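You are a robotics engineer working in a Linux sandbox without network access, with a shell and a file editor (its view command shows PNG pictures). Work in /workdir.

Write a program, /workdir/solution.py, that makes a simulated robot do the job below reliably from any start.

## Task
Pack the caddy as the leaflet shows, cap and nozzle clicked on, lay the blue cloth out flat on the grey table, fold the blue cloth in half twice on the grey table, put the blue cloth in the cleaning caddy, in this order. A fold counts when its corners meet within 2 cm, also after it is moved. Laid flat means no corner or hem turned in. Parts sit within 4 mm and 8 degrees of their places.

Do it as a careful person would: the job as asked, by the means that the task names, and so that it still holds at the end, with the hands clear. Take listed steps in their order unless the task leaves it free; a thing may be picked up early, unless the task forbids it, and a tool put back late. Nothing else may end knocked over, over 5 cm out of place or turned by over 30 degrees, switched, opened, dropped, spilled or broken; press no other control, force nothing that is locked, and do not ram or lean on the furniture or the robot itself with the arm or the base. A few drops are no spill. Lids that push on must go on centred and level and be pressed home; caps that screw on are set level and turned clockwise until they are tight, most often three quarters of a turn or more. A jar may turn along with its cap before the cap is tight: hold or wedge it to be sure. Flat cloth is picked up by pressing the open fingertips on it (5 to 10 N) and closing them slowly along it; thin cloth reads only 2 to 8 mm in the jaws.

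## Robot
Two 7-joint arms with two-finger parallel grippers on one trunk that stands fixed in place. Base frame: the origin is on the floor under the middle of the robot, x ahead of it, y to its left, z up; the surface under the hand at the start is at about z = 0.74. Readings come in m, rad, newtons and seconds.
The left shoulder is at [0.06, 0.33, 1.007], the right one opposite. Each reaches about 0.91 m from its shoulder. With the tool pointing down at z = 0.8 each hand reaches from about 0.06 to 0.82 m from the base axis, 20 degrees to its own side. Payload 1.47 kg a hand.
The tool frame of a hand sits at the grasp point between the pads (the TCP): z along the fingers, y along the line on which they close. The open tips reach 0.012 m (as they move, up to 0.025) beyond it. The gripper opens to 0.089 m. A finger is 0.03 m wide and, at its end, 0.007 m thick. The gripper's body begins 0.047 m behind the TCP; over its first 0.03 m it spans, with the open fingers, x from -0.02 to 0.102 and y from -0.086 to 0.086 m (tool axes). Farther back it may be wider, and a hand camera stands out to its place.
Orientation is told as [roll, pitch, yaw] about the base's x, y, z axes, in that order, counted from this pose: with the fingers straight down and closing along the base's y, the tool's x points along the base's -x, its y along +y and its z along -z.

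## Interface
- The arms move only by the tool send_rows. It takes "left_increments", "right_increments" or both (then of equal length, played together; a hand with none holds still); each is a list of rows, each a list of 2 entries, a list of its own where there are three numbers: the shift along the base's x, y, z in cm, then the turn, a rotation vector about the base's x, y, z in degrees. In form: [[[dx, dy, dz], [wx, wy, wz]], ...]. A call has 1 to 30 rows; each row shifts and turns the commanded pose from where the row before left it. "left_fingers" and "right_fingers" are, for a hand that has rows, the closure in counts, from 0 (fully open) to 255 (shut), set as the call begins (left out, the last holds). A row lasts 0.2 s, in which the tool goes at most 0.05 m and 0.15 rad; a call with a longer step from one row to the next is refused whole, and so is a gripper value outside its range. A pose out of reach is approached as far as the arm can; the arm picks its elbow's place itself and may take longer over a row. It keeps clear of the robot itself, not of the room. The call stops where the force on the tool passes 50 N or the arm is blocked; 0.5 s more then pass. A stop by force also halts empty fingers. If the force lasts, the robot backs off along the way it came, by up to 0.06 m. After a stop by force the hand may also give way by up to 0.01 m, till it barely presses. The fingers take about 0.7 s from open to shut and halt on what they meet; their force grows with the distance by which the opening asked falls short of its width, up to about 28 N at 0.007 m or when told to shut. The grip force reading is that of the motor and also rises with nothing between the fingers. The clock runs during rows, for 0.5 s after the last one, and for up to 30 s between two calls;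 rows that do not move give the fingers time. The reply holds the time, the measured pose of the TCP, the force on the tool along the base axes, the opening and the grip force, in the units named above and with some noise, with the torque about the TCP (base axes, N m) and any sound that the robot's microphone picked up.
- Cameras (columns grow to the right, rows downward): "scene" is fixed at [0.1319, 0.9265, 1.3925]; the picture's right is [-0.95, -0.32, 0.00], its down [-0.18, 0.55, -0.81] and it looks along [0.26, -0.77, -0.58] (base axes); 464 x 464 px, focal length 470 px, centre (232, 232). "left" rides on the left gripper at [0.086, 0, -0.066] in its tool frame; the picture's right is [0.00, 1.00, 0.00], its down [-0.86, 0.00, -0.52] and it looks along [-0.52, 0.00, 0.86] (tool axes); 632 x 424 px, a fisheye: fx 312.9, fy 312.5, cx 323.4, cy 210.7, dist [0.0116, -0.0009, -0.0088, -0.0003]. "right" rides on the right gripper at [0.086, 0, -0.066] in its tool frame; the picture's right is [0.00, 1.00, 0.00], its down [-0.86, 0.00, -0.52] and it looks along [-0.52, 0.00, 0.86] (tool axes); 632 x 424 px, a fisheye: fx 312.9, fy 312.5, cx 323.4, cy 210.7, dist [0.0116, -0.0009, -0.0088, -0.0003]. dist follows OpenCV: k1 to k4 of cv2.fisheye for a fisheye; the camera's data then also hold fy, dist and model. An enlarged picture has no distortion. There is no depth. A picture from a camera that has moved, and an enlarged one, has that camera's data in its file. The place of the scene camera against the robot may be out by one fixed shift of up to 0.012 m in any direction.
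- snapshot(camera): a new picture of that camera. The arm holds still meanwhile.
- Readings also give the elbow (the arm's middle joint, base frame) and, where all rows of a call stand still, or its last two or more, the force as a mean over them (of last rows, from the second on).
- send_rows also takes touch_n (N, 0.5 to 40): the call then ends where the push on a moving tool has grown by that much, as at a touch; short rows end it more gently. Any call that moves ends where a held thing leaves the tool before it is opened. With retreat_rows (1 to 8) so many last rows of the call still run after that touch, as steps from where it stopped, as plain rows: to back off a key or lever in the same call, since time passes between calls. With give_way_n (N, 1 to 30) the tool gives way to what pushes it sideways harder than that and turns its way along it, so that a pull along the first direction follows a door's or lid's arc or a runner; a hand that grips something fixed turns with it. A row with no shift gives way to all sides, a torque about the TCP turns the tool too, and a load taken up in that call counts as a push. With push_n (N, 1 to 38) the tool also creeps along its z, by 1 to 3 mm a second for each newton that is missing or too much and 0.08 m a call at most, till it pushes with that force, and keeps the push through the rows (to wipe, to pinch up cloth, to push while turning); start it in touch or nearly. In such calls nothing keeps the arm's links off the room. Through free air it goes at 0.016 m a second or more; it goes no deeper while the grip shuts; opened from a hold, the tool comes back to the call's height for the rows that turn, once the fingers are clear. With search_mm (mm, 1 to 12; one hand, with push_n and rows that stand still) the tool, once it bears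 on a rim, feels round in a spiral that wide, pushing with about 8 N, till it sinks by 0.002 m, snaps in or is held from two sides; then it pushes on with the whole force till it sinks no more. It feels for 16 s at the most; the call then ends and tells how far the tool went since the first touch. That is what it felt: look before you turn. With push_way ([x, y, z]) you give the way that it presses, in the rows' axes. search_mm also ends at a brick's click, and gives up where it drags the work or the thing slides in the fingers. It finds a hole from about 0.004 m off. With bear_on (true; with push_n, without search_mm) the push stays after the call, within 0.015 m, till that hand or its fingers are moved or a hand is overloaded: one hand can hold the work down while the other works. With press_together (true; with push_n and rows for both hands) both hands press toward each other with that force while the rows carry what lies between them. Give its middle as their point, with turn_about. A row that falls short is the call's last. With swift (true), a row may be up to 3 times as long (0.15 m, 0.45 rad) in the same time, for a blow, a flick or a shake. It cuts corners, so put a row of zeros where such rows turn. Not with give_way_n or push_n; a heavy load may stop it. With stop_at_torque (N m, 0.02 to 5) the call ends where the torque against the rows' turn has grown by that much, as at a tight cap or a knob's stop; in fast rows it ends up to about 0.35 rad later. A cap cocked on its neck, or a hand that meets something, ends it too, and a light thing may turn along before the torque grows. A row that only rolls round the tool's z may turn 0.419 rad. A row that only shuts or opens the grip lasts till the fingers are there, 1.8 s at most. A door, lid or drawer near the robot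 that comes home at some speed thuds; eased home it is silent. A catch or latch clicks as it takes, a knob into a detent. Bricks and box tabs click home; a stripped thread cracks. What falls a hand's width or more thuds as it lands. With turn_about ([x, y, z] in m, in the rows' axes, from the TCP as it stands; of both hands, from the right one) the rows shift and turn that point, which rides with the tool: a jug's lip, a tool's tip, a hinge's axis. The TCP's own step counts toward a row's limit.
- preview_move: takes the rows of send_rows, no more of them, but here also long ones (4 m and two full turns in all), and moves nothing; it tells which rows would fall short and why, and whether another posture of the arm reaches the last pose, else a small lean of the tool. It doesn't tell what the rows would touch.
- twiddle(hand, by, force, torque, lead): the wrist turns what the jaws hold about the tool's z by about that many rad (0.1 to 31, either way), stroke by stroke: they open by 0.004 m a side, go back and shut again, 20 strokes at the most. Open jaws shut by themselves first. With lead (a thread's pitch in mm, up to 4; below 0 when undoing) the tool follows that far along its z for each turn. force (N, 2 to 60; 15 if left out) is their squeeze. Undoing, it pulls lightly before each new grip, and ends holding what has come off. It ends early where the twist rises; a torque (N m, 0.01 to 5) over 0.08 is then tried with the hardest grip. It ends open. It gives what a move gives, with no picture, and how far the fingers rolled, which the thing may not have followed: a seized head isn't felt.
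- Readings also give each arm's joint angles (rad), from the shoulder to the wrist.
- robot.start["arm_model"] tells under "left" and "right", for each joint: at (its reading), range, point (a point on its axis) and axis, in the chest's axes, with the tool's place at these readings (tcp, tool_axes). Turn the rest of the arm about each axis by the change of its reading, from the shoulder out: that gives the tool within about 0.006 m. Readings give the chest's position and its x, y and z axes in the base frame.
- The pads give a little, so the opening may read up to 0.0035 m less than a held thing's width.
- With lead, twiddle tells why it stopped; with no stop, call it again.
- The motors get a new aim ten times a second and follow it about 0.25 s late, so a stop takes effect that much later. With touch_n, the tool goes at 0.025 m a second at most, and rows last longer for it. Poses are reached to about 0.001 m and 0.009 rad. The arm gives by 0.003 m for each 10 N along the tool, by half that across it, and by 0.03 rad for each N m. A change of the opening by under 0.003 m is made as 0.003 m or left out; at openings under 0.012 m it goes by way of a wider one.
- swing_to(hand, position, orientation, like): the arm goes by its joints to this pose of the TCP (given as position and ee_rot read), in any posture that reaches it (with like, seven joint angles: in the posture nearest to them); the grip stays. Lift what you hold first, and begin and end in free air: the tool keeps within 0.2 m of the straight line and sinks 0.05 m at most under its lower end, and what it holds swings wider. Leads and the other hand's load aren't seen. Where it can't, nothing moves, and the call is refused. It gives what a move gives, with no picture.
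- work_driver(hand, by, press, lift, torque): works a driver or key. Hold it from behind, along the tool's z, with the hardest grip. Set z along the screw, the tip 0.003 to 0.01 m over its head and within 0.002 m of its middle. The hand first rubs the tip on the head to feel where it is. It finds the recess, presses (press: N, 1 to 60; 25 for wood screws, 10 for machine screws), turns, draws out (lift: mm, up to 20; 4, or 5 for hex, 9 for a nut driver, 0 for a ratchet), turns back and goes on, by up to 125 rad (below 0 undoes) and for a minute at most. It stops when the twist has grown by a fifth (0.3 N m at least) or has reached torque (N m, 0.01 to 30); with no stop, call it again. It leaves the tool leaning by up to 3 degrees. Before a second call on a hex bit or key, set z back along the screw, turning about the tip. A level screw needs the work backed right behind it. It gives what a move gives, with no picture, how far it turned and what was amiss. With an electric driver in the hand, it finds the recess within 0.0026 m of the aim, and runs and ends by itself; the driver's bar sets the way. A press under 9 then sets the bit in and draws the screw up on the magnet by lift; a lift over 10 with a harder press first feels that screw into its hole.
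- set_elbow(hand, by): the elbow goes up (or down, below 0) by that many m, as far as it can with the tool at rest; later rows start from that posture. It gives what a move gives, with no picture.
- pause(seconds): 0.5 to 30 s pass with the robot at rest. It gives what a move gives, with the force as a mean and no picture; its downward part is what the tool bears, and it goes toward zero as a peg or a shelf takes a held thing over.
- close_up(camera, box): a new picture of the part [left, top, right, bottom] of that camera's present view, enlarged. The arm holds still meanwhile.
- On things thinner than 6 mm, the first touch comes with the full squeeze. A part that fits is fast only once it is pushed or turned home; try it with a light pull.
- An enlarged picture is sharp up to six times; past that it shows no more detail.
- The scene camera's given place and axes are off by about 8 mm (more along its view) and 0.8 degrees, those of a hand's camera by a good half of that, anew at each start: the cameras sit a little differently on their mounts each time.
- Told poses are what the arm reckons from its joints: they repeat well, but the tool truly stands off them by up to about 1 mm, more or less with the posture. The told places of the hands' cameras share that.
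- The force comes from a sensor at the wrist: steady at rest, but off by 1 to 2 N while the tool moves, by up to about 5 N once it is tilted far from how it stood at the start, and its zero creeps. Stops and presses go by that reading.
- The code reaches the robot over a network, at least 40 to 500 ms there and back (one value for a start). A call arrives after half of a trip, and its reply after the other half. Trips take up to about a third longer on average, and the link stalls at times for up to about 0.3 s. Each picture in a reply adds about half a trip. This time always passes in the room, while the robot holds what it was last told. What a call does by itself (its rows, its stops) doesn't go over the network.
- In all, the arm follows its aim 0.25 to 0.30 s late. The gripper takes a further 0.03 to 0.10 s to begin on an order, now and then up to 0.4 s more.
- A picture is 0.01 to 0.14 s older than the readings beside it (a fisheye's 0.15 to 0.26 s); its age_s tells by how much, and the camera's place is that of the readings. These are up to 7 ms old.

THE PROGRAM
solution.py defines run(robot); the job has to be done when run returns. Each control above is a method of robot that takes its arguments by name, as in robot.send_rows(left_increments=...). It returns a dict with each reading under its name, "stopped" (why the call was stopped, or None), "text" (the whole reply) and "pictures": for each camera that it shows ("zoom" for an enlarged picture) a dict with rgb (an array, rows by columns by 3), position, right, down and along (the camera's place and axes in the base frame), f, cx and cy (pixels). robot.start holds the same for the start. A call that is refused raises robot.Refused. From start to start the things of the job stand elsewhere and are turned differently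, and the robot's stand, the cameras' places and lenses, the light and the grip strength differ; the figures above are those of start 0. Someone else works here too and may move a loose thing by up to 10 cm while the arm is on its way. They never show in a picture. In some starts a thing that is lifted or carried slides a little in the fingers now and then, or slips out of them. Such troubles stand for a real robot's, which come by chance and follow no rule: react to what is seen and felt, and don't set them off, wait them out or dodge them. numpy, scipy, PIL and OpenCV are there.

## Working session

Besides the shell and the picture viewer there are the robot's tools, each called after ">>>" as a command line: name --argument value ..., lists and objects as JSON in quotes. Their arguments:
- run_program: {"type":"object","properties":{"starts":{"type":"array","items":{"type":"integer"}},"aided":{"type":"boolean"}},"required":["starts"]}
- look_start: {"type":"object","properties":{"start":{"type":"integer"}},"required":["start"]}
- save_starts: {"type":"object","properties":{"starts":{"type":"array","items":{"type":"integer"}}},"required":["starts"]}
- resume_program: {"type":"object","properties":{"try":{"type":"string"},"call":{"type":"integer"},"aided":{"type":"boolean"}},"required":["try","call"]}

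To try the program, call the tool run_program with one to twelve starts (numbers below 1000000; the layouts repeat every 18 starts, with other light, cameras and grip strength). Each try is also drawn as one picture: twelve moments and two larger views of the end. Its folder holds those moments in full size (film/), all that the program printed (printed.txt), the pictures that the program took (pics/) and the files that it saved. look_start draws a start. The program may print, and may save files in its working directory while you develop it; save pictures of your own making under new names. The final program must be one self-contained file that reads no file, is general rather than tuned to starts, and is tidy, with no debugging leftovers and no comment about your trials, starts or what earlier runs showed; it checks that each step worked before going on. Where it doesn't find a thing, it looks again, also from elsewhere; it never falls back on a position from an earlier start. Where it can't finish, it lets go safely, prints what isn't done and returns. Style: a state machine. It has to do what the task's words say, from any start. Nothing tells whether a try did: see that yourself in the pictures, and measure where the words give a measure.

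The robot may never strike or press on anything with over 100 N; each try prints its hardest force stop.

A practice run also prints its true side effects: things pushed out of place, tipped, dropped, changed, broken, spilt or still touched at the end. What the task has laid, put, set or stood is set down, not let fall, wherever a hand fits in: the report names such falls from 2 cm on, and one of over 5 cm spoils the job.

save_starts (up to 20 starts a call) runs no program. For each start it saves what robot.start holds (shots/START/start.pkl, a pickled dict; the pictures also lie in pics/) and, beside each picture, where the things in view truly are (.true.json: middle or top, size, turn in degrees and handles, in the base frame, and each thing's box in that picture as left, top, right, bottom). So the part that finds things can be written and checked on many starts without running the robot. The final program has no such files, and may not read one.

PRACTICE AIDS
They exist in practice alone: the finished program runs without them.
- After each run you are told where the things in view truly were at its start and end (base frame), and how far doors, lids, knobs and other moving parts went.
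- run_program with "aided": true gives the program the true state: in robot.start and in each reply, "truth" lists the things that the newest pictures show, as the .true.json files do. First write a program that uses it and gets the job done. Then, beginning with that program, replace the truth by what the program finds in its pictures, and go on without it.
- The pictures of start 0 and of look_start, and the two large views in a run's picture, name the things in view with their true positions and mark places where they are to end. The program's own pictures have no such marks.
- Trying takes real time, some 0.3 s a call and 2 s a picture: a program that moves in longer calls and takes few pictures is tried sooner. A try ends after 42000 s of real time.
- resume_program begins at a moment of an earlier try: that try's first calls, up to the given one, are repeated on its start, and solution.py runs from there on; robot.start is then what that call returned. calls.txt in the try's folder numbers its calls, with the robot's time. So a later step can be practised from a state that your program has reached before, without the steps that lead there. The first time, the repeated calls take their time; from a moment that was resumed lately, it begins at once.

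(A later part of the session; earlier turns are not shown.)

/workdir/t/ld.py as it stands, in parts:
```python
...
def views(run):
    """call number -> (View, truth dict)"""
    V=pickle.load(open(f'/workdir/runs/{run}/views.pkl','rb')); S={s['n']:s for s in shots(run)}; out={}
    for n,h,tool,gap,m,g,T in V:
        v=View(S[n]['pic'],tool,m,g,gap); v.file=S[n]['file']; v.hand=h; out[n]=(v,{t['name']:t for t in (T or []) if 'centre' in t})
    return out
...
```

```bash
cd /workdir && sed -n 274,326p src/g_pack.py; cat src/c_parts.py | head -330
```

```text
    def see_surroundings(self, view, seen):
        """Sets right what a close view of a part shows of the board and of the other loose parts."""
        if BOARD in self.room.slabs:
            self.confirm_slab(BOARD, view, seen.cover(view))
        for part in set(self.room.parts) - self.room.packed - {seen.part}:
            if ruled_out(self.room.parts[part], view, seen):
                del self.room.parts[part]

    def plan(self):
        patience = 1 - min(self.attempts[f"move the {self.part.name} on"], 3) / 3
        return Planner(self.body, self.room, self.part, self.failed).plan(self.room.parts[self.part], patience)

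    def reach_for_part(self):
        """Brings a hand before the part and has a close look; goes on when the plan still holds after it."""
        self.attempt(f"reach the {self.part.name}", 16)
        expected, trip = self.room.parts[self.part], self.plan()
        if trip is None:
            hand = "left" if expected.centre[1] > 0 else "right"
            goal = self.viewpoint(hand, expected.centre)
        else:
            hand, goal = trip.hand, (stand_off(trip.pick.p, trip.pick.R), trip.pick.R)
        self.park(other(hand))
        if not self.travel({hand: goal}, gaps={hand: FULL_GAP}) and trip is not None:
            self.failed.append((hand, trip.pick.p, trip.pick.R))
            return self.reach_for_part
        seen = self.see_part(hand, expected)
        if seen is None:
            self.false_leads.append(expected.centre)
            self.failed += [(hand, trip.pick.p, trip.pick.R)] if trip else []
            return self.find_part
        self.room.parts[self.part] = seen
        if seen.score:
            self.false_leads = [lead for lead in self.false_leads if np.linalg.norm((lead - seen.centre)[:2]) > 0.02]
        if self.is_seated(seen):
            return self.note_packed
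        self.trip = self.plan()
        if self.trip is None:
            return self.make_room if seen.score else self.reach_for_part
        pick = self.trip.pick
        is_before = self.trip.hand == hand and self.body.is_at(hand, stand_off(pick.p, pick.R), pick.R, 0.035)
        ready = seen.score and is_before
        return self.grasp_part if ready else self.reach_for_part

    def viewpoint(self, hand, point):
        """An easy pose from which the hand's camera has that point near the middle of its picture."""
        arm = self.body.arms[hand]
        R = np.array([tool_axes(azimuth, lean) for azimuth in np.arange(12) * np.pi / 6 for lean in (0.15, 0.5)])
        p = at_height(point, max(point[2], TABLE + 0.03)) - 0.12 * R[..., 2]
        q = arm.postures(p, R)
        effort = np.nan_to_num(np.abs(q - self.body.joints(hand)).sum(1))
        best = np.argmax(np.minimum(arm.slack(q), 0.4) - 0.02 * effort)
        return p[best], R[best]



# ---------------------------------------------------------------- the parts

class Part:
    """A round part: its profile as (height, radius, colour up to the next ring) in mm, how it can rest, the image
    in which its edges show best, the score that a true fit reaches, and how closely its edges follow the profile."""

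    def __init__(self, name, profile, tilts, edge_image, fair_fit=0.42, finest=0.0009):
        self.name, self.tilts, self.edge_image = name, np.radians(tilts), edge_image
        self.fair_fit, self.finest = fair_fit, finest
        self.heights, self.radii = np.array([ring[:2] for ring in profile]).T / 1000
        self.colours = [ring[2] for ring in profile[:-1]]
        self.length, self.radius = self.heights.max(), self.radii.max()

    def radius_at(self, height):
        return float(np.interp(height, self.heights[1:-1], self.radii[1:-1]))

    def rise(self, axis):
        """The height of its middle over its lowest point."""
        heights = (self.heights - self.length / 2) * axis[2] - self.radii * np.linalg.norm(axis[:2])
        return float(-heights.min())


def redness(view, inside):
    return view.rgb @ np.float32([0.5, -1, 0.5])


def greenness(view, inside):
    return -redness(view, inside)


def blackness(view, inside):
    """Falls from a black part to whatever is beside it, but no further from its shadow to the lit table."""
    light = view.rgb.max(2)
    own = np.median(light[inside]) if inside.any() else 0.3
    return -0.6 * np.log(np.clip(light, 0.05, 1.6 * own + 0.03))


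def lack_of_blue(view, inside):
    return -view.rgb[..., 2]


SPRAY = Part("spray", [(0, 0, "green"), (0, 16, "green"), (2, 18, "green"), (37, 18, "white"), (70.5, 18.3, "green"),
                       (77, 18.3, "green"), (83, 13.5, "green"), (83, 11, "white"), (94.5, 11, "white"),
                       (94.5, 6.8, "white"), (107, 6.8, "white"), (107, 0, None)], (0, 90), greenness)
BLOWER = Part("blower", [(0, 0, "red"), (0, 17.3, "red"), (2.5, 20.3, "red"), (28, 20.3, "red"), (40, 25.2, "red"),
                         (60, 25.2, "red"), (66, 22.5, "red"), (82, 9.4, "red"), (85, 9.4, "red"), (85, 3.8, None),
                         (95, 3.8, None), (95, 0, None)], (0, 82.6), redness)
CAP = Part("cap", [(0, 0, "green"), (0, 13.85, "green"), (28.3, 13.85, "green"), (30, 12.4, "green"), (30, 0, None)],
           (0, 90, 180), greenness)
NOZZLE = Part("nozzle", [(0, 0, "dark"), (0, 7.15, "dark"), (15, 7.15, "dark"), (45.8, 2, "dark"), (45.8, 0, None)],
              (100, 0), blackness, 0.55)
BRUSH = Part("brush", [(0, 0, "yellow"), (0, 8, "yellow"), (15, 8, "yellow"), (66, 8, None), (83, 8, "dark"),
                       (106, 12.1, "dark"), (114, 5.6, "dark"), (114, 0, None)], (0, 88), lack_of_blue, 0.55, 0.002)
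PARTS = (SPRAY, BRUSH, BLOWER, CAP, NOZZLE)
PROPPED = np.radians(72)


@dataclass
class Placed:
    """A part at a place: its middle, the direction of its top, and how well the picture bore that out."""
    part: Part
    centre: np.ndarray
    axis: np.ndarray
    score: float = 1.0

    def at(self, height):
        return self.centre + np.multiply.outer(np.asarray(height) - self.part.length / 2, self.axis)

    @property
    def tilt(self):
        return angle(self.axis, UP)

    @property
    def colours(self):
        """The colour of each section; the foot of a standing brush is hidden in its hole."""
        sunk = self.part is BRUSH and self.axis[2] > 0.5
        return [None, None, *self.part.colours[2:]] if sunk else self.part.colours

    def rings(self, count=20):
        first = unit(np.cross(self.axis, [0.13, 0.57, 0.81]))
        turns = np.arange(count)[:, None] * 2 * np.pi / count
        spokes = np.cos(turns) * first + np.sin(turns) * np.cross(self.axis, first)
        return self.at(self.part.heights)[:, None] + self.part.radii[:, None, None] * spokes

    def moved(self, shift, rotation=np.eye(3)):
        return Placed(self.part, self.centre + shift, rotation @ self.axis, self.score)

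    def stencil(self, eye, to_pixels, shape):
        """The number of the profile's section that shows in each pixel, from 1; 0 beside the part."""
        rings = np.int32(np.clip(to_pixels(self.rings()), -2000, 2000) * 16)
        heights = self.part.heights
        level = (eye - self.at(0)) @ self.axis
        image = np.zeros(shape, np.uint8)
        for i in np.argsort(-np.abs((heights[1:] + heights[:-1]) / 2 - level)):
            cv2.fillConvexPoly(image, cv2.convexHull(rings[i:i + 2].reshape(-1, 2)), int(i) + 1, shift=4)
        return image

    def cover(self, view):
        return self.stencil(view.origin, view.pixels, view.rgb.shape[:2]) > 0

    def outline(self, view, floor=0.0, hidden=False):
        """Points and normals of the coloured sections' silhouette, as far as it shows above that height."""
        h, r = self.part.heights, self.part.radii
        level = (view.origin - self.at(0)) @ self.axis
        away = view.origin - self.at(level)
        facing, distance = unit(away), np.linalg.norm(away)
        faces = unit(np.c_[np.diff(h), -np.diff(r)])
        found, edges = [], [colour not in (None, "white") for colour in self.colours]
        for i, edged in enumerate(edges):
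            foreshortened = (h[i + 1] - h[i]) * distance / np.hypot(distance, level - h[i])
            count = int(np.hypot(foreshortened, r[i + 1] - r[i]) / 0.002)
            for s in (np.arange(count) + 0.5) / max(count, 1) if edged and faces[i, 0] > 0.1 else ():
                height, radius = h[i] + s * (h[i + 1] - h[i]), r[i] + s * (r[i + 1] - r[i])
                cosine = faces[i] @ (radius, height - level) / (faces[i, 0] * distance)
                if abs(cosine) < 1:
                    found += [(height, radius, side * np.arccos(cosine), *faces[i]) for side in (1, -1)]
            for phi in np.arange(0.5, int(3000 * r[i])) * 2 * np.pi / max(int(3000 * r[i]), 1) if i else ():
                sight = np.array([distance * np.cos(phi) - r[i], level - h[i]])
                if edged and edges[i - 1] and (faces[i - 1] @ sight) * (faces[i] @ sight) < 0:
                    normal = np.array([sight[1], -sight[0]])
                    found.append((h[i], r[i], phi, *(normal * np.sign(normal @ (faces[i - 1] + faces[i])))))
        height, radius, phi, outwards, upwards = np.array(found).T
        spokes = np.outer(np.cos(phi), facing) + np.outer(np.sin(phi), np.cross(self.axis, facing))
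        points = self.at(height) + radius[:, None] * spokes
        normals = unit(outwards[:, None] * spokes + np.outer(upwards, self.axis))
        beside = points + 2.5 * view.grain(self.centre) * normals
        free = view.sample(self.cover(view) | view.fingers | hidden, beside) < 0.5
        return points[free & (points[:, 2] > floor)], normals[free & (points[:, 2] > floor)]


def resting(part, tilt, azimuth, support, view, point):
    """The part at rest in that way, with its middle on the line of sight to the point."""
    axis = np.cos(tilt) * UP + np.sin(tilt) * heading(azimuth)
    ray = point - view.origin
    return Placed(part, view.origin + ray * (support + part.rise(axis) - view.origin[2]) / ray[2], axis)


def ways_to_rest(part, supports):
    """Tilts, azimuths and heights; at the board's edge the nozzle may also lie with its tip propped up on it."""
    azimuths = np.arange(24) * np.pi / 12
    for tilt in part.tilts:
        yield from product((tilt,), azimuths if 0 < tilt < 3 else (0.0,), supports)
    if part is NOZZLE and TABLE in supports and BOARD_TOP in supports:
        yield from product((PROPPED,), azimuths, (TABLE,))


def match_shapes(part, view, evidence, seed, supports):
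    """Every way for the part to rest near that point, scored by how it covers its colours; best first."""
    cell, sight = part.length / 32, unit(seed - view.origin)
    across = unit(np.cross(sight, view.axes[1]))
    plane = np.array([across, np.cross(sight, across)])

    def to_cells(points):
        rays = points - view.origin
        return rays @ plane.T / (rays @ sight)[..., None] * np.linalg.norm(seed - view.origin) / cell + 32

    grid = seed + (np.dstack(np.meshgrid(np.arange(101), np.arange(101))) - 50) * cell @ plane
    unseen = np.nan_to_num(view.sample(view.fingers | (~view.on_table & (part is NOZZLE)), grid), nan=1.0)
    seen = {colour: np.nan_to_num(view.sample(image, grid)) for colour, image in evidence.items()}
    matches = []
    for tilt, azimuth, support in ways_to_rest(part, supports):
        tried = resting(part, tilt, azimuth, support, view, seed)
        sections = tried.stencil(view.origin, to_cells, (65, 65))
        around = cv2.dilate(np.uint8(sections > 0), np.ones((9, 9))) > 0
        score, area = 0.0, 1.0
        for colour in evidence:
            inside = np.array([False] + [own == colour for own in tried.colours])[sections]
            score += cv2.matchTemplate(seen[colour], np.float32(inside * 2.0 - around), cv2.TM_CCORR)
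            score += cv2.matchTemplate(unseen, np.float32(inside * 0.25), cv2.TM_CCORR)
            area += inside.sum()
        _, best, _, (column, row) = cv2.minMaxLoc(score, np.uint8(around[50:13:-1, 50:13:-1]))
        placed = resting(part, tilt, azimuth, support, view, grid[row + 32, column + 32])
        matches.append(replace(placed, score=best / area))
    return sorted(matches, key=lambda placed: -placed.score)


def in_work_area(point):
    """On the table, and short of the leaflet and the basket."""
    x, y = point[:2]
    return NEAR_EDGE - 0.03 < x < (FAR_EDGE if y > -0.2 else 0.69) and abs(y) < 0.72


def spot(part, view, room, near=None):
    """Rough places of the part in a picture, each as its list of matches."""
    taken = view.fingers | room.hides(view, but=part)
    evidence = {colour: view.coloured(colour) & ~taken for colour in dict.fromkeys(part.colours[::-1]) if colour}
    width = max(1, int(min(0.25 * part.radius, 0.003) / view.grain(view.on_level(view.size / 2, TABLE))))
    seeds = []
    for colour in (colour for colour in evidence if colour != "white"):
        solid = cv2.morphologyEx(np.uint8(evidence[colour]), cv2.MORPH_OPEN, np.ones((width, width)))
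        _, _, stats, middles = cv2.connectedComponentsWithStats(solid)
        for pixels, middle in zip(stats[1:, cv2.CC_STAT_AREA], middles[1:]):
            for height in (0.02, 0.09) if part is SPRAY or part is BRUSH and colour == "dark" else (0.02,):
                seed = view.on_level(middle, TABLE + height)
                share = pixels * view.grain(seed) ** 2 / (part.radius * min(part.length, 4 * part.radius))
                close = near is None or np.linalg.norm((seed - near)[:2]) < 0.14
                if close and 0.15 < share < 6 and in_work_area(seed):
                    seeds.append((abs(np.log(share / 1.3)) + (colour == "dark"), seed))
    seeds = [seed for _, seed in sorted(seeds, key=lambda pair: pair[0])[:8]]
    places = [match_shapes(part, view, evidence, seed, room.supports(seed, 0.05)) for seed in seeds]
    places = [[placed for placed in matches if in_work_area(placed.centre) and room.bears(placed, 0.012)]
              for matches in places]
    for matches in places:
        matches[:3] = sorted(matches[:3], key=lambda placed: -placed.score - 0.05 * room.bears(placed, 0.004))
    return [matches for matches in places if matches and matches[0].score > 0.3]


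def merit(placed):
    """A rough match's score, made up for what the parts of several colours lose by them."""
    return placed.score * (1.65 if placed.part in (SPRAY, BRUSH) else 1.0)


def sightings(parts, view, room, near=None):
    """Rough places of these parts, the likeliest first; none overlaps a better one of its part, or another's best."""
    kept, claims = [], []
    for matches in sorted((m for part in parts for m in spot(part, view, room, near)), key=lambda m: -merit(m[0])):
        part, cover = matches[0].part, matches[0].cover(view)
        rivals = [claim for claim, only in claims if only in (None, part)]
        if all((cover & claim).sum() < 0.35 * min(cover.sum(), claim.sum()) for claim in rivals):
            claims.append((cover, part if any(known[0].part is part for known in kept) else None))
            kept.append(matches)
    return kept


def ruled_out(placed, view, seen):
    """Whether the close view that shows the seen part has no room for that other one, or shows its place bare."""
    spine, other_spine = (p.at(np.linspace(0.15, 0.85, 9) * p.part.length) for p in (placed, seen))
    if np.linalg.norm(spine[:, None] - other_spine, axis=-1).min() < 0.6 * (placed.part.radius + seen.part.radius):
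        return True
    shown = view.sample(view.fingers | seen.cover(view), spine) < 0.5
    own = np.any([view.coloured(colour) for colour in set(placed.part.colours) - {None}], axis=0)
    width = int(0.016 / view.grain(placed.centre))
    return shown.all() and not (view.sample(cv2.dilate(np.uint8(own), np.ones((width, width))), spine) > 0.5).any()


def settle(placed, view, plane=np.eye(3), step=0.0):
    """Slides and turns a roughly placed part in a plane, to where most of its outline meets some edge."""
    points, normals = placed.outline(view)
    if len(points) < 12:
        return placed
    image, every = placed.part.edge_image(view, placed.cover(view)), len(points) // 45 + 1
    step = max(view.grain(placed.centre), placed.part.length / 100, step)
    shifts = step * np.array(list(product(range(-9, 10), repeat=2))) @ plane[:2]
    best = (0.0, placed)
    for yaw in np.radians(range(-14, 15, 2)) if abs(placed.axis @ plane[2]) < 0.9 else (0.0,):
        R = turn(yaw * plane[2])
        tried = placed.centre + (points[::every] - placed.centre) @ R.T + shifts[:, None]
        across = 0.8 * step * normals[::every] @ R.T
        fall = np.nan_to_num(view.sample(image, tried - across) - view.sample(image, tried + across))
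        scores = np.sqrt(np.clip(np.maximum(fall, -0.5 * fall), 0, 0.15)).mean(1)
        if scores.max() > best[0]:
            best = (scores.max(), placed.moved(shifts[scores.argmax()], R))
    return best[1]


def fit_outline(start, view, shifts, turns, farthest=0.004, **shown):
    """Moves a placed part onto its edges. The priors hold it to its start: each row is a direction over its spread."""
    placed, image = start, start.part.edge_image(view, start.cover(view))
    for reach in np.geomspace(farthest, start.part.finest, 5 if farthest > 0.002 else 3):
        reach = max(reach, 2.5 * view.grain(start.centre))
        points, normals = placed.outline(view, **shown)
        if len(points) < 12:
            return replace(start, score=0.0)
        leans = np.cross(placed.axis, turns)
        prior_rows = np.r_[np.c_[shifts, 0 * shifts], np.c_[0 * leans, leans], np.eye(6) * np.repeat([30, 1], 3)]
        prior_misses = np.r_[shifts @ (start.centre - placed.centre), turns @ (start.axis - placed.axis), [0] * 6]
        equations = edge_equations(view, image, points, normals, placed.centre, reach, 0.03)
        step, met = robust_solution(*equations, reach / 6, prior_rows, prior_misses)
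        placed = replace(placed.moved(step[:3], turn(step[3:])), score=met)
    return placed


def fit_resting(start, view):
    level = np.eye(3)[:2] if abs(start.axis[2]) > 0.99 else UP[None]
    return fit_outline(settle(start, view), view, UP[None] / 0.0002, level / 0.004, start.part.length / 40)


def fit_held(expected, view):
    """The place of a part between the pads; a green one shows well enough to be followed over a longer slide."""
    R = view.tool[1]
    turns = np.array([R[:, 1] / 0.002, np.cross(expected.axis, R[:, 1]) / 0.015])
    near = fit_outline(expected, view, R.T / [[0.0015], [0.0002], [0.0015]], turns)
    if near.score > 0.45 or expected.part not in (SPRAY, CAP):
        return near
    slid = [fit_outline(expected.moved(R @ [x, 0, z]), view, R.T / [[0.003], [0.0008], [0.003]], turns)
            for x, z in product((-0.005, 0, 0.005), repeat=2)]
    best = max(slid, key=lambda placed: placed.score - 15 * np.linalg.norm(placed.centre - expected.centre))
    return best if best.score > 0.65 else near


def by_edges(expected, view, room):
    """Rough matches close to where the part is expected, found by its edges where light or shadow blurs its colours."""
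    colour, rise = expected.part.colours[2], expected.part.rise(expected.axis)
    own = np.array([False] + [section == colour for section in expected.colours])
    axes = (expected.axis, expected.axis * [-1, -1, 1]) if abs(expected.axis[2]) < 0.5 else (expected.axis,)
    others = [at_height(expected.centre, support + rise) for support in room.supports(expected.centre, 0.012)]
    centres = [expected.centre] + [centre for centre in others if abs(centre[2] - expected.centre[2]) > 0.012]
    matches = [settle(Placed(expected.part, *place, 0.45), view, step=0.0015) for place in product(centres, axes)]
    covers = [own[placed.stencil(view.origin, view.pixels, view.rgb.shape[:2])] for placed in matches]
    return [placed for placed, cover in zip(matches, covers) if view.coloured(colour)[cover].sum() > 0.35 * cover.sum()]


def shows_shoulder(bottle, view):
    """Whether the picture has the bottle's colour where its shoulder should be."""
    ring = bottle.at(0.076) + 0.85 * bottle.part.radius_at(0.076) * SPOKES
    return np.mean(view.sample(view.coloured(bottle.part.colours[0]), ring) > 0.5) > 0.25


def wrong_way_round(cap, view):
    """Whether the picture has the cap's hollow end, with its deeper, uneven or duller green, where the closed one
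    should be, or the reverse. Ends that are seen edge on tell nothing."""
    facing, green = unit(view.origin - cap.centre) @ cap.axis, view.coloured("green")
    middle, spokes = cap.at(CAP.length * (facing > 0)), unit(cap.rings(48)[1] - cap.at(0))
    end = view.sample(view.rgb, middle + np.linspace(0.001, 0.008, 6)[:, None, None] * spokes)
    rim = view.sample(view.rgb[..., 1] * green, middle + np.linspace(0.01, 0.0135, 8)[:, None, None] * spokes)
    whole = view.rgb[cap.cover(view) & green]
    if abs(facing) < 0.25 or len(whole) < 50 or np.isnan(end).any():
        return False
    deeper = np.percentile(end[..., 0] / end[..., 1], 30) < 0.73 * np.percentile(whole[:, 0] / whole[:, 1], 70)
    uneven = np.percentile(end[..., 1], 70) > 1.35 * np.percentile(end[..., 1], 20)
    duller = np.median(end[..., 1]) < 0.6 * np.median(rim.max(0))
    return (deeper or uneven or duller) == (facing > 0)


def askew_in(hole, part, view):
    """The part with its foot in that hole, sunk or stuck, leaning the way that best covers its colours."""
    colours = sorted(set(part.colours) - {None})
    kinds = np.array([0] + [0 if own is None else 1 + colours.index(own) for own in Placed(part, hole, UP).colours])
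```

```bash
cd /workdir && ls runs/067_start188/pics | tr '\n' ' ' | sed 's/\.png//g; s/[0-9a-z_]*\.json//g' | cut -c1-1200; echo; ls runs/067_start191/pics | tr '\n' ' ' | sed 's/\.png//g; s/[0-9a-z_]*\.json//g' | cut -c1-1200; cat t/ld.py; cat t/vs.py
```

```text
 000_left  000_right  000_scene  003_left  004_zoom  005_zoom  009_left  010_right  011_zoom  012_zoom  016_right  018_left  019_right  025_zoom  032_zoom  039_zoom  042_left  048_zoom  065_zoom  072_zoom  074_zoom  083_zoom  086_left  090_zoom  103_zoom  105_zoom  111_right  118_zoom  120_left  124_zoom  138_zoom  144_zoom  146_zoom  152_right  154_zoom  156_zoom  165_zoom  167_left  170_zoom  171_right  174_right  176_zoom  177_right  179_right  181_zoom  182_right  185_right  188_zoom  189_left  191_left  193_left  194_right  202_left  203_right  204_zoom  205_zoom  208_zoom  209_zoom  219_zoom  220_right  222_zoom  223_zoom  231_zoom  232_zoom  236_zoom  237_right  239_zoom  249_zoom  250_right  252_zoom  260_zoom  265_zoom  266_right  270_zoom  273_zoom  275_zoom  283_zoom  290_right  296_zoom 

 000_left  000_right  000_scene  003_left  004_zoom  005_zoom  009_left  010_right  011_zoom  012_zoom  016_right  018_left  019_right  024_zoom  031_zoom  036_zoom  043_zoom  046_left  052_zoom  059_zoom  066_zoom  069_left  073_zoom  089_zoom  095_zoom  097_zoom  105_zoom  107_left  111_zoom  120_zoom  122_zoom  128_zoom  130_zoom  139_zoom  141_left  146_zoom  148_zoom  159_zoom  160_right  163_left  167_zoom  168_right  172_left  175_right  179_zoom  180_left  182_left  185_zoom  186_right  190_left  192_left  193_right  201_left  202_right  203_zoom  204_zoom  207_zoom  213_zoom  223_zoom  224_right  226_zoom  227_zoom  235_zoom  236_zoom  240_zoom  241_right  243_zoom  251_zoom  256_zoom  257_right  261_zoom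  264_zoom  266_zoom  274_zoom  281_right  287_zoom 
import sys,glob,json,pickle,os,time
for _f in sorted(glob.glob('/workdir/src/[a-f]_*.py')):
    if 'old' not in _f: exec(compile(open(_f).read(),_f,'exec'))
np.set_printoptions(precision=4,suppress=True,linewidth=200)
def shots(run):
    calls=[]; last=None
    for c in pickle.load(open(f'/workdir/runs/{run}/calls.pkl','rb')):
        if 'left_position' in c[3]: last=c[3]
        if c[1] in('snapshot','close_up'): calls.append((c[0],c[1],c[2],{**(last or {}),**c[3]}))
    files=[f for f in sorted(glob.glob(f'/workdir/runs/{run}/pics/*.png'),key=lambda f:int(os.path.basename(f).split('_')[0])) if not os.path.basename(f).startswith('000_')]
    out=[]
    for c,f in zip(calls,files):
        d=json.load(open(f[:-4]+'.json')); d['rgb']=cv2.imread(f)[:,:,::-1].copy(); h=c[2]['camera']; r=c[3]
        pose=None if h=='scene' else (np.array(r[h+'_position']),Rotation.from_euler('xyz',r[h+'_ee_rot']).as_matrix()@TOOL_DOWN)
        out.append(dict(pic=d,hand=h,pose=pose,file=f,reading=r,n=c[0],args=c[2]))
    return out
def sample(img,px):
    px=np.asarray(px,np.float32); sh=px.shape[:-1]; p=px.reshape(-1,sh[-1],2)
    return cv2.remap(img,p[...,0],p[...,1],cv2.INTER_LINEAR,borderMode=cv2.BORDER_REPLICATE).reshape(sh+img.shape[2:])
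CAM=np.array([.0864,0,-.066])
def corrected(s,m):
    v=View(s['pic']); R=s['pose'][1]; v.origin=v.origin+R@m[:3]; v.axes=v.axes@turn(R@m[3:6]).T
    if len(m)>6: v.focal=v.focal*(1+m[6])
    return v

def calibrated(run,cache={}):
    S=shots(run); out={}
    for h in HANDS:
        own=[s for s in S if s['hand']==h]; grey=table_grey(View(own[0]['pic']))
        m0=rough_mount(View(own[0]['pic'],own[0]['pose'],grey=grey)); m,met=fine_mount([s['pic'] for s in own[3:5]],own[3]['pose'],m0,grey); out[h]=(m0,m,met,grey)
        for s in own: s['view']=View(s['pic'],s['pose'],m,grey)
    return S,out
NAMES=['screen spray','air blower','spray cap','blower nozzle','keyboard brush']
def partviews(S):
    out={n:[] for n in NAMES}; k=-1
    for s in S[10:]:
        if s['hand']=='right': k+=1
        else: out[NAMES[k]].append(s)
    return out
def load20(st):
    f=f'/workdir/t/c{st}.pkl'; S=shots(f'020_start{st}')
    if not os.path.exists(f): pickle.dump(calibrated(f'020_start{st}')[1],open(f,'wb'))
    o=pickle.load(open(f,'rb'))
    for s in S: s['view']=View(s['pic'],s['pose'],o[s['hand']][1],o[s['hand']][3])
    return S,pickle.load(open(f'/workdir/runs/020_start{st}/T.pkl','rb'))
PN=dict(zip(NAMES,(SPRAY,BLOWER,CAP,NOZZLE,BRUSH)))
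def overlay(v,p,size=500,margin=25):
    im=np.uint8(np.clip(v.rgb*140,0,255))[:,:,::-1].copy(); P,N=p.outline(v); off,fall=edge_offsets(v,p.part.edge_image(v,p.cover(v)),P,N,.0015)
    px=v.pixels(P); a=v.pixels(p.rings()).reshape(-1,2); lo,hi=a.min(0)-margin,a.max(0)+margin; w=(hi-lo).max(); lo=(lo+hi)/2-w/2; k=size/w
    im=cv2.warpAffine(im,np.float32([[k,0,-lo[0]*k],[0,k,-lo[1]*k]]),(size,size))
    for q,o,f in zip(px,off,fall): cv2.circle(im,tuple(np.int32((q-lo)*k+.5)),1,(255,255,255) if abs(o)<.0003 and f>.05 else (255,0,255) if f>.05 else (255,128,0),-1)
    return im
def tile(ims,cols,f='/workdir/v/a.png'):
    ims=ims+[0*ims[0]]*(-len(ims)%cols); cv2.imwrite(f,np.vstack([np.hstack(ims[i:i+cols]) for i in range(0,len(ims),cols)]))
def views(run):
    """call number -> (View, truth dict)"""
    V=pickle.load(open(f'/workdir/runs/{run}/views.pkl','rb')); S={s['n']:s for s in shots(run)}; out={}
    for n,h,tool,gap,m,g,T in V:
        v=View(S[n]['pic'],tool,m,g,gap); v.file=S[n]['file']; v.hand=h; out[n]=(v,{t['name']:t for t in (T or []) if 'centre' in t})
    return out
def plain(v,size=400):
    im=np.uint8(np.clip(v.rgb*140,0,255))[:,:,::-1].copy(); k=size/max(im.shape[:2]); im=cv2.resize(im,None,fx=k,fy=k,interpolation=cv2.INTER_AREA)
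    return cv2.copyMakeBorder(im,0,size-im.shape[0],0,size-im.shape[1],cv2.BORDER_CONSTANT)
def label(im,t): cv2.putText(im,str(t),(3,14),0,.5,(0,0,0),3); cv2.putText(im,str(t),(3,14),0,.5,(255,255,255),1); return im
exec(open('/workdir/t/ld.py').read())
# vs.py cols size run:n,n ...
cols,size=int(sys.argv[1]),int(sys.argv[2]); ims=[]
for a in sys.argv[3:]:
    run,ns=a.split(':'); V=views(run); keys=sorted(V)
    for n in ns.split(','):
        n=int(n); n=keys[n] if n<0 else n
        if n not in V: print('no',n,keys); continue
        v,T=V[n]; im=plain(v,size); k=size/max(v.size)
        for i,c in enumerate(T.get('blue cloth',{}).get('own_corners',[])):
            q=v.pixels(c)*k; cv2.circle(im,(int(q[0]),int(q[1])),2,(0,0,255),-1); cv2.putText(im,str(i),(int(q[0])+3,int(q[1])-3),0,.4,(0,255,255))
        ims.append(label(im,run[4:].replace('start','')+':%d'%n))
tile(ims,cols)
```

```bash
cd /workdir && python3 - <<'E'
exec(open('t/ld.py').read())
for r in ('067_start188','067_start191'): print(sorted(views(r)))
E
sed -n 330,461p src/c_parts.py; cat src/d_room.py
```

```text
[7, 13, 15, 16, 19, 24, 30, 32, 36, 48, 53, 55, 62, 64, 67, 78, 80, 85, 91, 93, 96, 108, 113, 115, 120, 122, 124, 132, 134, 137, 138, 140, 142, 143, 145, 147, 148, 150, 153, 154, 156, 158, 159, 166, 167, 168, 169, 171, 172, 181, 182, 184, 185, 192, 193, 197, 198, 200, 209, 210, 212, 219, 224, 225, 228, 231, 233, 241, 247, 253]
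[7, 13, 15, 16, 19, 24, 28, 34, 36, 40, 45, 51, 53, 56, 68, 73, 75, 82, 84, 87, 94, 96, 101, 103, 111, 113, 117, 119, 128, 129, 132, 135, 136, 139, 142, 145, 146, 148, 151, 152, 155, 157, 158, 165, 166, 167, 168, 170, 176, 185, 186, 188, 189, 196, 197, 201, 202, 204, 211, 216, 217, 220, 223, 225, 233, 239, 245]
    kinds = np.array([0] + [0 if own is None else 1 + colours.index(own) for own in Placed(part, hole, UP).colours])
    seen = np.select([view.coloured(colour) for colour in colours], 1 + np.arange(len(colours)))[::2, ::2]

    def agreement(placed):
        sections = placed.stencil(view.origin, lambda points: view.pixels(points) / 2, seen.shape)
        shown = kinds[sections] * ~view.fingers[::2, ::2]
        return 3 * (seen[shown > 0] == shown[shown > 0]).sum() - (shown > 0).sum()

    axes = [unit([x, y, 1]) for x, y in product(np.linspace(-0.4, 0.4, 21), repeat=2) if np.hypot(x, y) < 0.41]
    fits = []
    for foot in (HOLE_FLOOR + 0.001, hole[2] - 0.006):
        to_middle = part.length / 2 - np.array([0.005, 0.005, 0])
        leans = (Placed(part, at_height(hole, foot) + to_middle * axis, axis) for axis in axes)
        fits.append(fit_outline(max(leans, key=agreement), view, np.eye(3) / 0.002, np.eye(3) / 0.05))
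    sunk, stuck = fits
    return stuck if stuck.score > sunk.score + 0.15 else sunk


def pin_down(matches, view, room):
    """The exact place of a part from its rough matches."""
    kinds = {}
    for placed in matches:
        forward = placed.axis[:2] @ matches[0].axis[:2] >= 0
        kinds.setdefault((round(placed.tilt, 2), round(placed.centre[2], 3), forward), placed)
    fits = [fit_resting(placed, view) for placed in kinds.values() if placed.score > matches[0].score - 0.35]
    best = max(fits, key=lambda placed: placed.score + 0.3 * room.bears(placed, 0.003))
    if best.score < max(best.part.fair_fit, 0.45):
        loose = fit_outline(best, view, UP[None] / 0.01, np.eye(3) / 0.3)
        best = replace(loose, score=loose.score - 0.15) if loose.score > best.score + 0.2 else best
    if best.part is CAP and wrong_way_round(best, view):
        best = replace(fit_resting(replace(best, axis=-best.axis), view), score=best.score)
    return best


# ---------------------------------------------------------------- the caddy and the board

class Slab:
    """A flat wooden thing, in its own frame: its outline, its pockets, its round holes and its pegs."""

    def __init__(self, top, colour, outline, pockets=(), holes=(), pegs=()):
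        self.top, self.colour, self.outline = top, colour, self.corners(*outline)
        self.pockets, self.holes, self.pegs = [self.corners(*pocket) for pocket in pockets], holes, pegs
        points, outward = [], []
        for corners, way in [(self.outline, 1)] + [(pocket, -1) for pocket in self.pockets]:
            for a, b in zip(corners, np.roll(corners, -1, 0)):
                shares = np.linspace(0.05, 0.95, int(np.linalg.norm(b - a) / 0.012) + 4)
                points += list(a + shares[:, None] * (b - a))
                outward += [way * unit(np.cross(b - a, UP))] * len(shares)
        for x, y, radius in holes if pockets else ():
            points += list([x, y, 0] + radius * SPOKES)
            outward += list(-SPOKES)
        self.edge_points, self.edge_outward = np.array(points), np.array(outward)

    @staticmethod
    def corners(left, near, right, far):
        return np.array([[left, near, 0], [right, near, 0], [right, far, 0], [left, far, 0]])


SPOKES = np.array([heading(a) for a in np.arange(20) * np.pi / 10])
HOLES = {SPRAY: (-0.085, 0.118, 0.0195), BRUSH: (0.0, 0.118, 0.0091), BLOWER: (0.085, 0.118, 0.0215)}
CADDY = Slab(CADDY_TOP, "tan", (-0.123, -0.155, 0.123, 0.155), [(-0.118, -0.15, 0.118, 0.078)], HOLES.values())
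BOARD = Slab(BOARD_TOP, "wood", (-0.04, -0.16, 0.04, 0.16), holes=[(0, 0, 0.009)], pegs=[(0, 0.06, 0), (0, -0.06, 0)])


@dataclass
class Laid:
    """A slab on the table, by the middle of its top and its turn, and how well the picture bore that out."""
    slab: Slab
    centre: np.ndarray
    yaw: float
    score: float = 1.0

    def place(self, own):
        return self.centre + np.asarray(own, float) @ turn(self.yaw * UP).T

    def own(self, point):
        return (np.asarray(point, float) - self.centre) @ turn(self.yaw * UP)


def wood_image(view):
    return view.rgb @ np.float32([0.8, 0.4, -0.5])


def spot_slab(slab, view, room):
    """A slab's rough place: its edges are tried at every turn round the patch that best fills its outline."""
    cell = 0.004
    grid = np.dstack([*np.meshgrid(np.arange(0.0, 1.0, cell), np.arange(-0.95, 0.75, cell)), np.zeros((425, 250))])
    grid += slab.top * UP
    wood = np.nan_to_num(view.sample(view.coloured(slab.colour) & ~view.fingers, grid))
    for laid in (laid for known, laid in room.slabs.items() if known is not slab):
        wood[(np.abs(laid.own(grid)) < laid.slab.outline[2] + 0.01)[..., :2].all(-1)] = 0
    filled = 0.0
    for yaw in np.arange(18) * np.pi / 18:
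        corners = Laid(slab, np.zeros(3), yaw).place(slab.outline)[:, :2] / cell + 55
        inside = cv2.fillConvexPoly(np.zeros((111, 111), np.float32), np.int32(corners), 1)
        filled = np.maximum(filled, cv2.filter2D(wood, -1, 2 * inside - cv2.dilate(inside, np.ones((19, 19)))))
    filled[(grid[..., 0] < NEAR_EDGE) | (grid[..., 0] > FAR_EDGE) | (np.abs(grid[..., 1]) > 0.62)] = 0
    image = view.sample(wood_image(view), grid)
    slopes = [np.clip(np.nan_to_num(cv2.Sobel(image, cv2.CV_32F, *order)), -0.8, 0.8) for order in ((1, 0), (0, 1))]
    shifts = np.array(list(product(range(-11, 12), repeat=2)))
    best = Laid(slab, grid[0, 0], 0.0, 0.0)
    while best.score < 0.5 and filled.max() > 0.1 * inside.sum():
        seed = grid[np.unravel_index(filled.argmax(), filled.shape)]
        filled[np.linalg.norm(grid - seed, axis=-1) < 0.2] = 0
        for yaw in np.arange(180) * np.pi / 90:
            cells = np.rint((Laid(slab, seed, yaw).place(slab.edge_points) - grid[0, 0])[:, :2] / cell).astype(int)
            columns, rows = np.clip(cells + shifts[:, None], 0, np.array(image.shape[::-1]) - 1).transpose(2, 0, 1)
            normals = slab.edge_outward @ turn(yaw * UP).T
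            scores = -(slopes[0][rows, columns] * normals[:, 0] + slopes[1][rows, columns] * normals[:, 1]).mean(1)
            if scores.max() > best.score:
                best = Laid(slab, seed + np.r_[shifts[scores.argmax()] * cell, 0], yaw, scores.max())
    return best


def fit_slab(laid, view, hidden):
    """Moves a slab onto its edges; the score is the share of those in view that are met. It may seem to lean a little,
    since the arm doesn't know its own pose exactly."""
    slab, image, lean = laid.slab, wood_image(view), np.zeros(3)
    spread = np.array([0.01, 0.01, 0.001, 0.007, 0.007, 0.05])
    for reach in (0.005, 0.004, 0.0025, 0.0015, 0.001):
        reach = max(reach, 2 * view.grain(laid.centre))
        shown = view.sample(hidden | view.fingers, laid.place(slab.edge_points)) < 0.5
        if shown.sum() < 12:
            return replace(laid, score=0.0)
        R = turn(lean) @ turn(laid.yaw * UP)
        points, outward = laid.centre + slab.edge_points[shown] @ R.T, slab.edge_outward[shown] @ R.T
        normals = across_view(view, points, np.cross(UP, outward), outward)
        equations = edge_equations(view, image, points, normals, laid.centre, reach, 0.03)
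        step, met = robust_solution(*equations, reach / 5, np.diag(1 / spread),
                                    np.r_[0, 0, slab.top - laid.centre[2], -lean] / spread)
        laid, lean = Laid(slab, laid.centre + step[:3], laid.yaw + step[5], met), lean + step[3:] * [1, 1, 0]
    return replace(laid, centre=at_height(laid.centre, slab.top))


# ---------------------------------------------------------------- what stands in the way

CELL = 0.0025
GRID = np.dstack([*np.meshgrid(np.arange(440) * CELL - 0.1, np.arange(760) * CELL - 1.0), np.full((760, 440), TABLE)])


def to_cells(points):
    return (np.asarray(points)[..., :2] - GRID[0, 0, :2]) / CELL


def look_up(image, points):
    cells = np.clip(np.rint(to_cells(points)), 0, np.array(image.shape[::-1]) - 1).astype(int)
    return image[cells[..., 1], cells[..., 0]]


def paint(image, points, value):
    cv2.fillConvexPoly(image, cv2.convexHull(np.int32(16 * to_cells(points).reshape(-1, 2))), float(value), shift=4)
    return image


def widened(image, margin):
    width = 2 * round(margin / CELL) + 1
    shape = cv2.MORPH_ELLIPSE if width < 20 else cv2.MORPH_RECT
    return cv2.dilate(image, cv2.getStructuringElement(shape, (width, width)) if width > 3 else np.ones((3, 3)))


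class Room:
    """What stands on the table, as far as it has been seen, and how high it reaches."""

    def __init__(self, shoulders):
        self.slabs, self.parts, self.packed = {}, {}, set()
        self.cloth, self.cloth_top = np.zeros(GRID.shape[:2], bool), TABLE + 0.075
        x, y = GRID[..., 0], GRID[..., 1]
        basket, desk = 0.1 * ((x > 0.69) & (y < -0.2)), 0.2 * ((x > 0.6) & (y < -0.7))
        robot = 0.33 * ((x < 0.03) & (np.abs(y) < 0.4))
        self.fixed = np.float32(TABLE + np.max([basket, desk, robot], axis=0))
        for shoulder in shoulders:
            paint(self.fixed, shoulder + 0.07 * SPOKES, 0.92)

    def lay(self, laid):
        """Notes a slab's new place; the packed parts go along with the caddy."""
        old = self.slabs.get(laid.slab)
        for part in self.packed if laid.slab is CADDY else ():
            placed = self.parts[part]
            shift = laid.place(old.own(placed.centre)) - placed.centre
            self.parts[part] = placed.moved(shift * [1, 1, 0], turn((laid.yaw - old.yaw) * UP))
        self.slabs[laid.slab] = laid

    def doubt(self, placed):
        """How much it counts against a sighting that it is far from where the part was last seen, or from the board."""
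        known = self.parts.get(placed.part, self.slabs.get(BOARD))
        return 0.0 if known is None else 0.6 * min(np.linalg.norm((placed.centre - known.centre)[:2]), 0.4) ** 1.5

    def floors(self):
        """The height of the table and of the wooden things on it."""
        image = np.full(GRID.shape[:2], TABLE, np.float32)
        for slab, laid in self.slabs.items():
            paint(image, laid.place(slab.outline), slab.top)
            for hollow in slab.pockets + [[x, y, 0] + radius * SPOKES for x, y, radius in slab.holes]:
                paint(image, laid.place(hollow), HOLE_FLOOR)
        return image

    def supports(self, point, radius):
        """The heights that a part near that point may rest at."""
        around = point + radius * np.linspace(0, 1, 7)[:, None, None] * SPOKES
        heights = {round(float(height), 3) for height in np.unique(look_up(self.floors(), around))}
        return sorted(heights | (set(np.arange(TABLE + 0.01, self.cloth_top, 0.02)) if self.on_cloth(point) else set()))

    def on_cloth(self, point):
        return look_up(self.cloth, point + 0.03 * SPOKES).mean() > 0.45

    def bears(self, placed, within):
        """Whether there is something at the right height under the part's weight."""
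        foot = placed.centre[2] - placed.part.rise(placed.axis)
        weight = placed.at(placed.part.length * (0.35 if placed.part is NOZZLE else 0.5))
        if placed.part is BRUSH and placed.axis[2] > 0.9 and abs(foot - HOLE_FLOOR) > 0.003:
            return False
        if placed.part is NOZZLE and abs(placed.tilt - PROPPED) < 0.05:
            return all(height in self.supports(placed.at(end), within)
                       for end, height in ((0, TABLE), (NOZZLE.length, BOARD_TOP)))
        return self.on_cloth(weight) or bool((np.abs(np.array(self.supports(weight, within)) - foot) < 0.003).any())

    def heights(self, but=(), leaflet_from=0.74, with_cloth=True):
        leaflet = TABLE + np.clip(1.4 * (GRID[..., 0] - leaflet_from), 0, 0.3) * (GRID[..., 1] < 0.27)
        inward = CELL * cv2.distanceTransform(np.uint8(self.cloth), cv2.DIST_L2, 5)
        cloth = np.minimum(TABLE + 0.004 * self.cloth + 1.5 * inward, self.cloth_top if with_cloth else TABLE)
        image = np.float32(np.max([self.floors(), self.fixed, leaflet, cloth], axis=0))
        for slab, laid in self.slabs.items():
            if slab.pegs:
                paint(image, min(laid.place(slab.pegs), key=lambda peg: peg[0]) + 0.004 * SPOKES, slab.top + 0.009)
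        for rings in (placed.rings() for part, placed in self.parts.items() if part not in but):
            for pair in zip(rings, rings[1:]):
                image = np.maximum(image, paint(np.zeros_like(image), np.array(pair), np.max(pair, axis=(0, 1))[2]))
        return image

    def hides(self, view, but=None):
        """Where the packed parts stand in a picture."""
        covers = [self.parts[part].cover(view) for part in self.packed if part is not but]
        width = 2 * round(0.002 / view.grain(view.on_level(view.size / 2, TABLE))) + 1
        return cv2.dilate(np.uint8(np.any(covers + [0 * view.fingers], axis=0)), np.ones((width, width))) > 0

    def see_cloth(self, view):
        level = GRID + 0.015 * UP
        shown = view.sample(view.fingers, level) < 0.5
        blue = np.uint8(view.sample(view.coloured("blue") & view.on_table, level) > 0.5)
        self.cloth[shown] = cv2.morphologyEx(blue, cv2.MORPH_OPEN, np.ones((3, 3)))[shown] > 0


def box_points(xs, ys, zs, spacing):
    return np.array(list(product(*(np.linspace(a, b, int(abs(b - a) / spacing) + 2) for a, b in (xs, ys, zs)))))


def hand_shape(narrow, wide):
    """Points on the fingers and on the rest of the hand, in the tool frame, over a range of openings."""
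    tip, inner, outer = tip_length(narrow), narrow / 2, wide / 2
    fingers = box_points((-0.015, 0.015), (inner, outer + 0.0075), (tip - 0.04, tip), 0.009)
    rest = np.r_[box_points((-0.02, 0.02), (outer, outer + 0.042), (-0.075, tip - 0.046), 0.02),
                 box_points((-0.02, 0.102), (0.0, 0.025), (-0.09, -0.047), 0.024),
                 box_points((-0.038, 0.038), (0.0, 0.05), (-0.15, -0.08), 0.026),
                 box_points((-0.042, 0.042), (0.0, 0.04), (-0.29, -0.17), 0.03)]
    return tuple(np.r_[points, points * [1, -1, 1]] for points in (fingers, rest))


class Obstacles:
    """Heights round the table, widened by several margins, and how far a hand keeps above them."""

    def __init__(self, heights):
        self.maps = {margin: widened(heights, margin) for margin in (0.0025, 0.008, 0.02, 0.045)}

    def above(self, points, margin):
        return (points[..., 2] - look_up(self.maps[margin], points)).min(-1)

    def clearance(self, p, R, points, margin):
        """For each pose, the least height over the obstacles of points that ride with the tool."""
        return self.above(p[:, None] + points @ R.transpose(0, 2, 1), margin)

    def arm_clearance(self, arm, q):
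        """The least height over the obstacles of the forearm and of the wrist with its motors."""
        _, _, joints, axes = arm.forward(np.nan_to_num(q))
        wrist, across = joints[:, 5], 0.08 * axes[:, 5]
        ends = (joints[:, 3], wrist), (joints[:, 6] - 0.06 * axes[:, 6], wrist), (wrist - across, wrist + across)
        return self.above(np.concatenate([np.linspace(*pair, 4, axis=1) for pair in ends], axis=1), 0.045) - 0.055
```

```bash
cd /workdir && python3 t/vs.py 3 520 067_start188:93,134,137,140,142,156 && cp v/a.png v/b.png && python3 t/vs.py 4 400 067_start191:119,128,129,132,135,136,139,145,146,151,152,155
```

```text
(no output)
```

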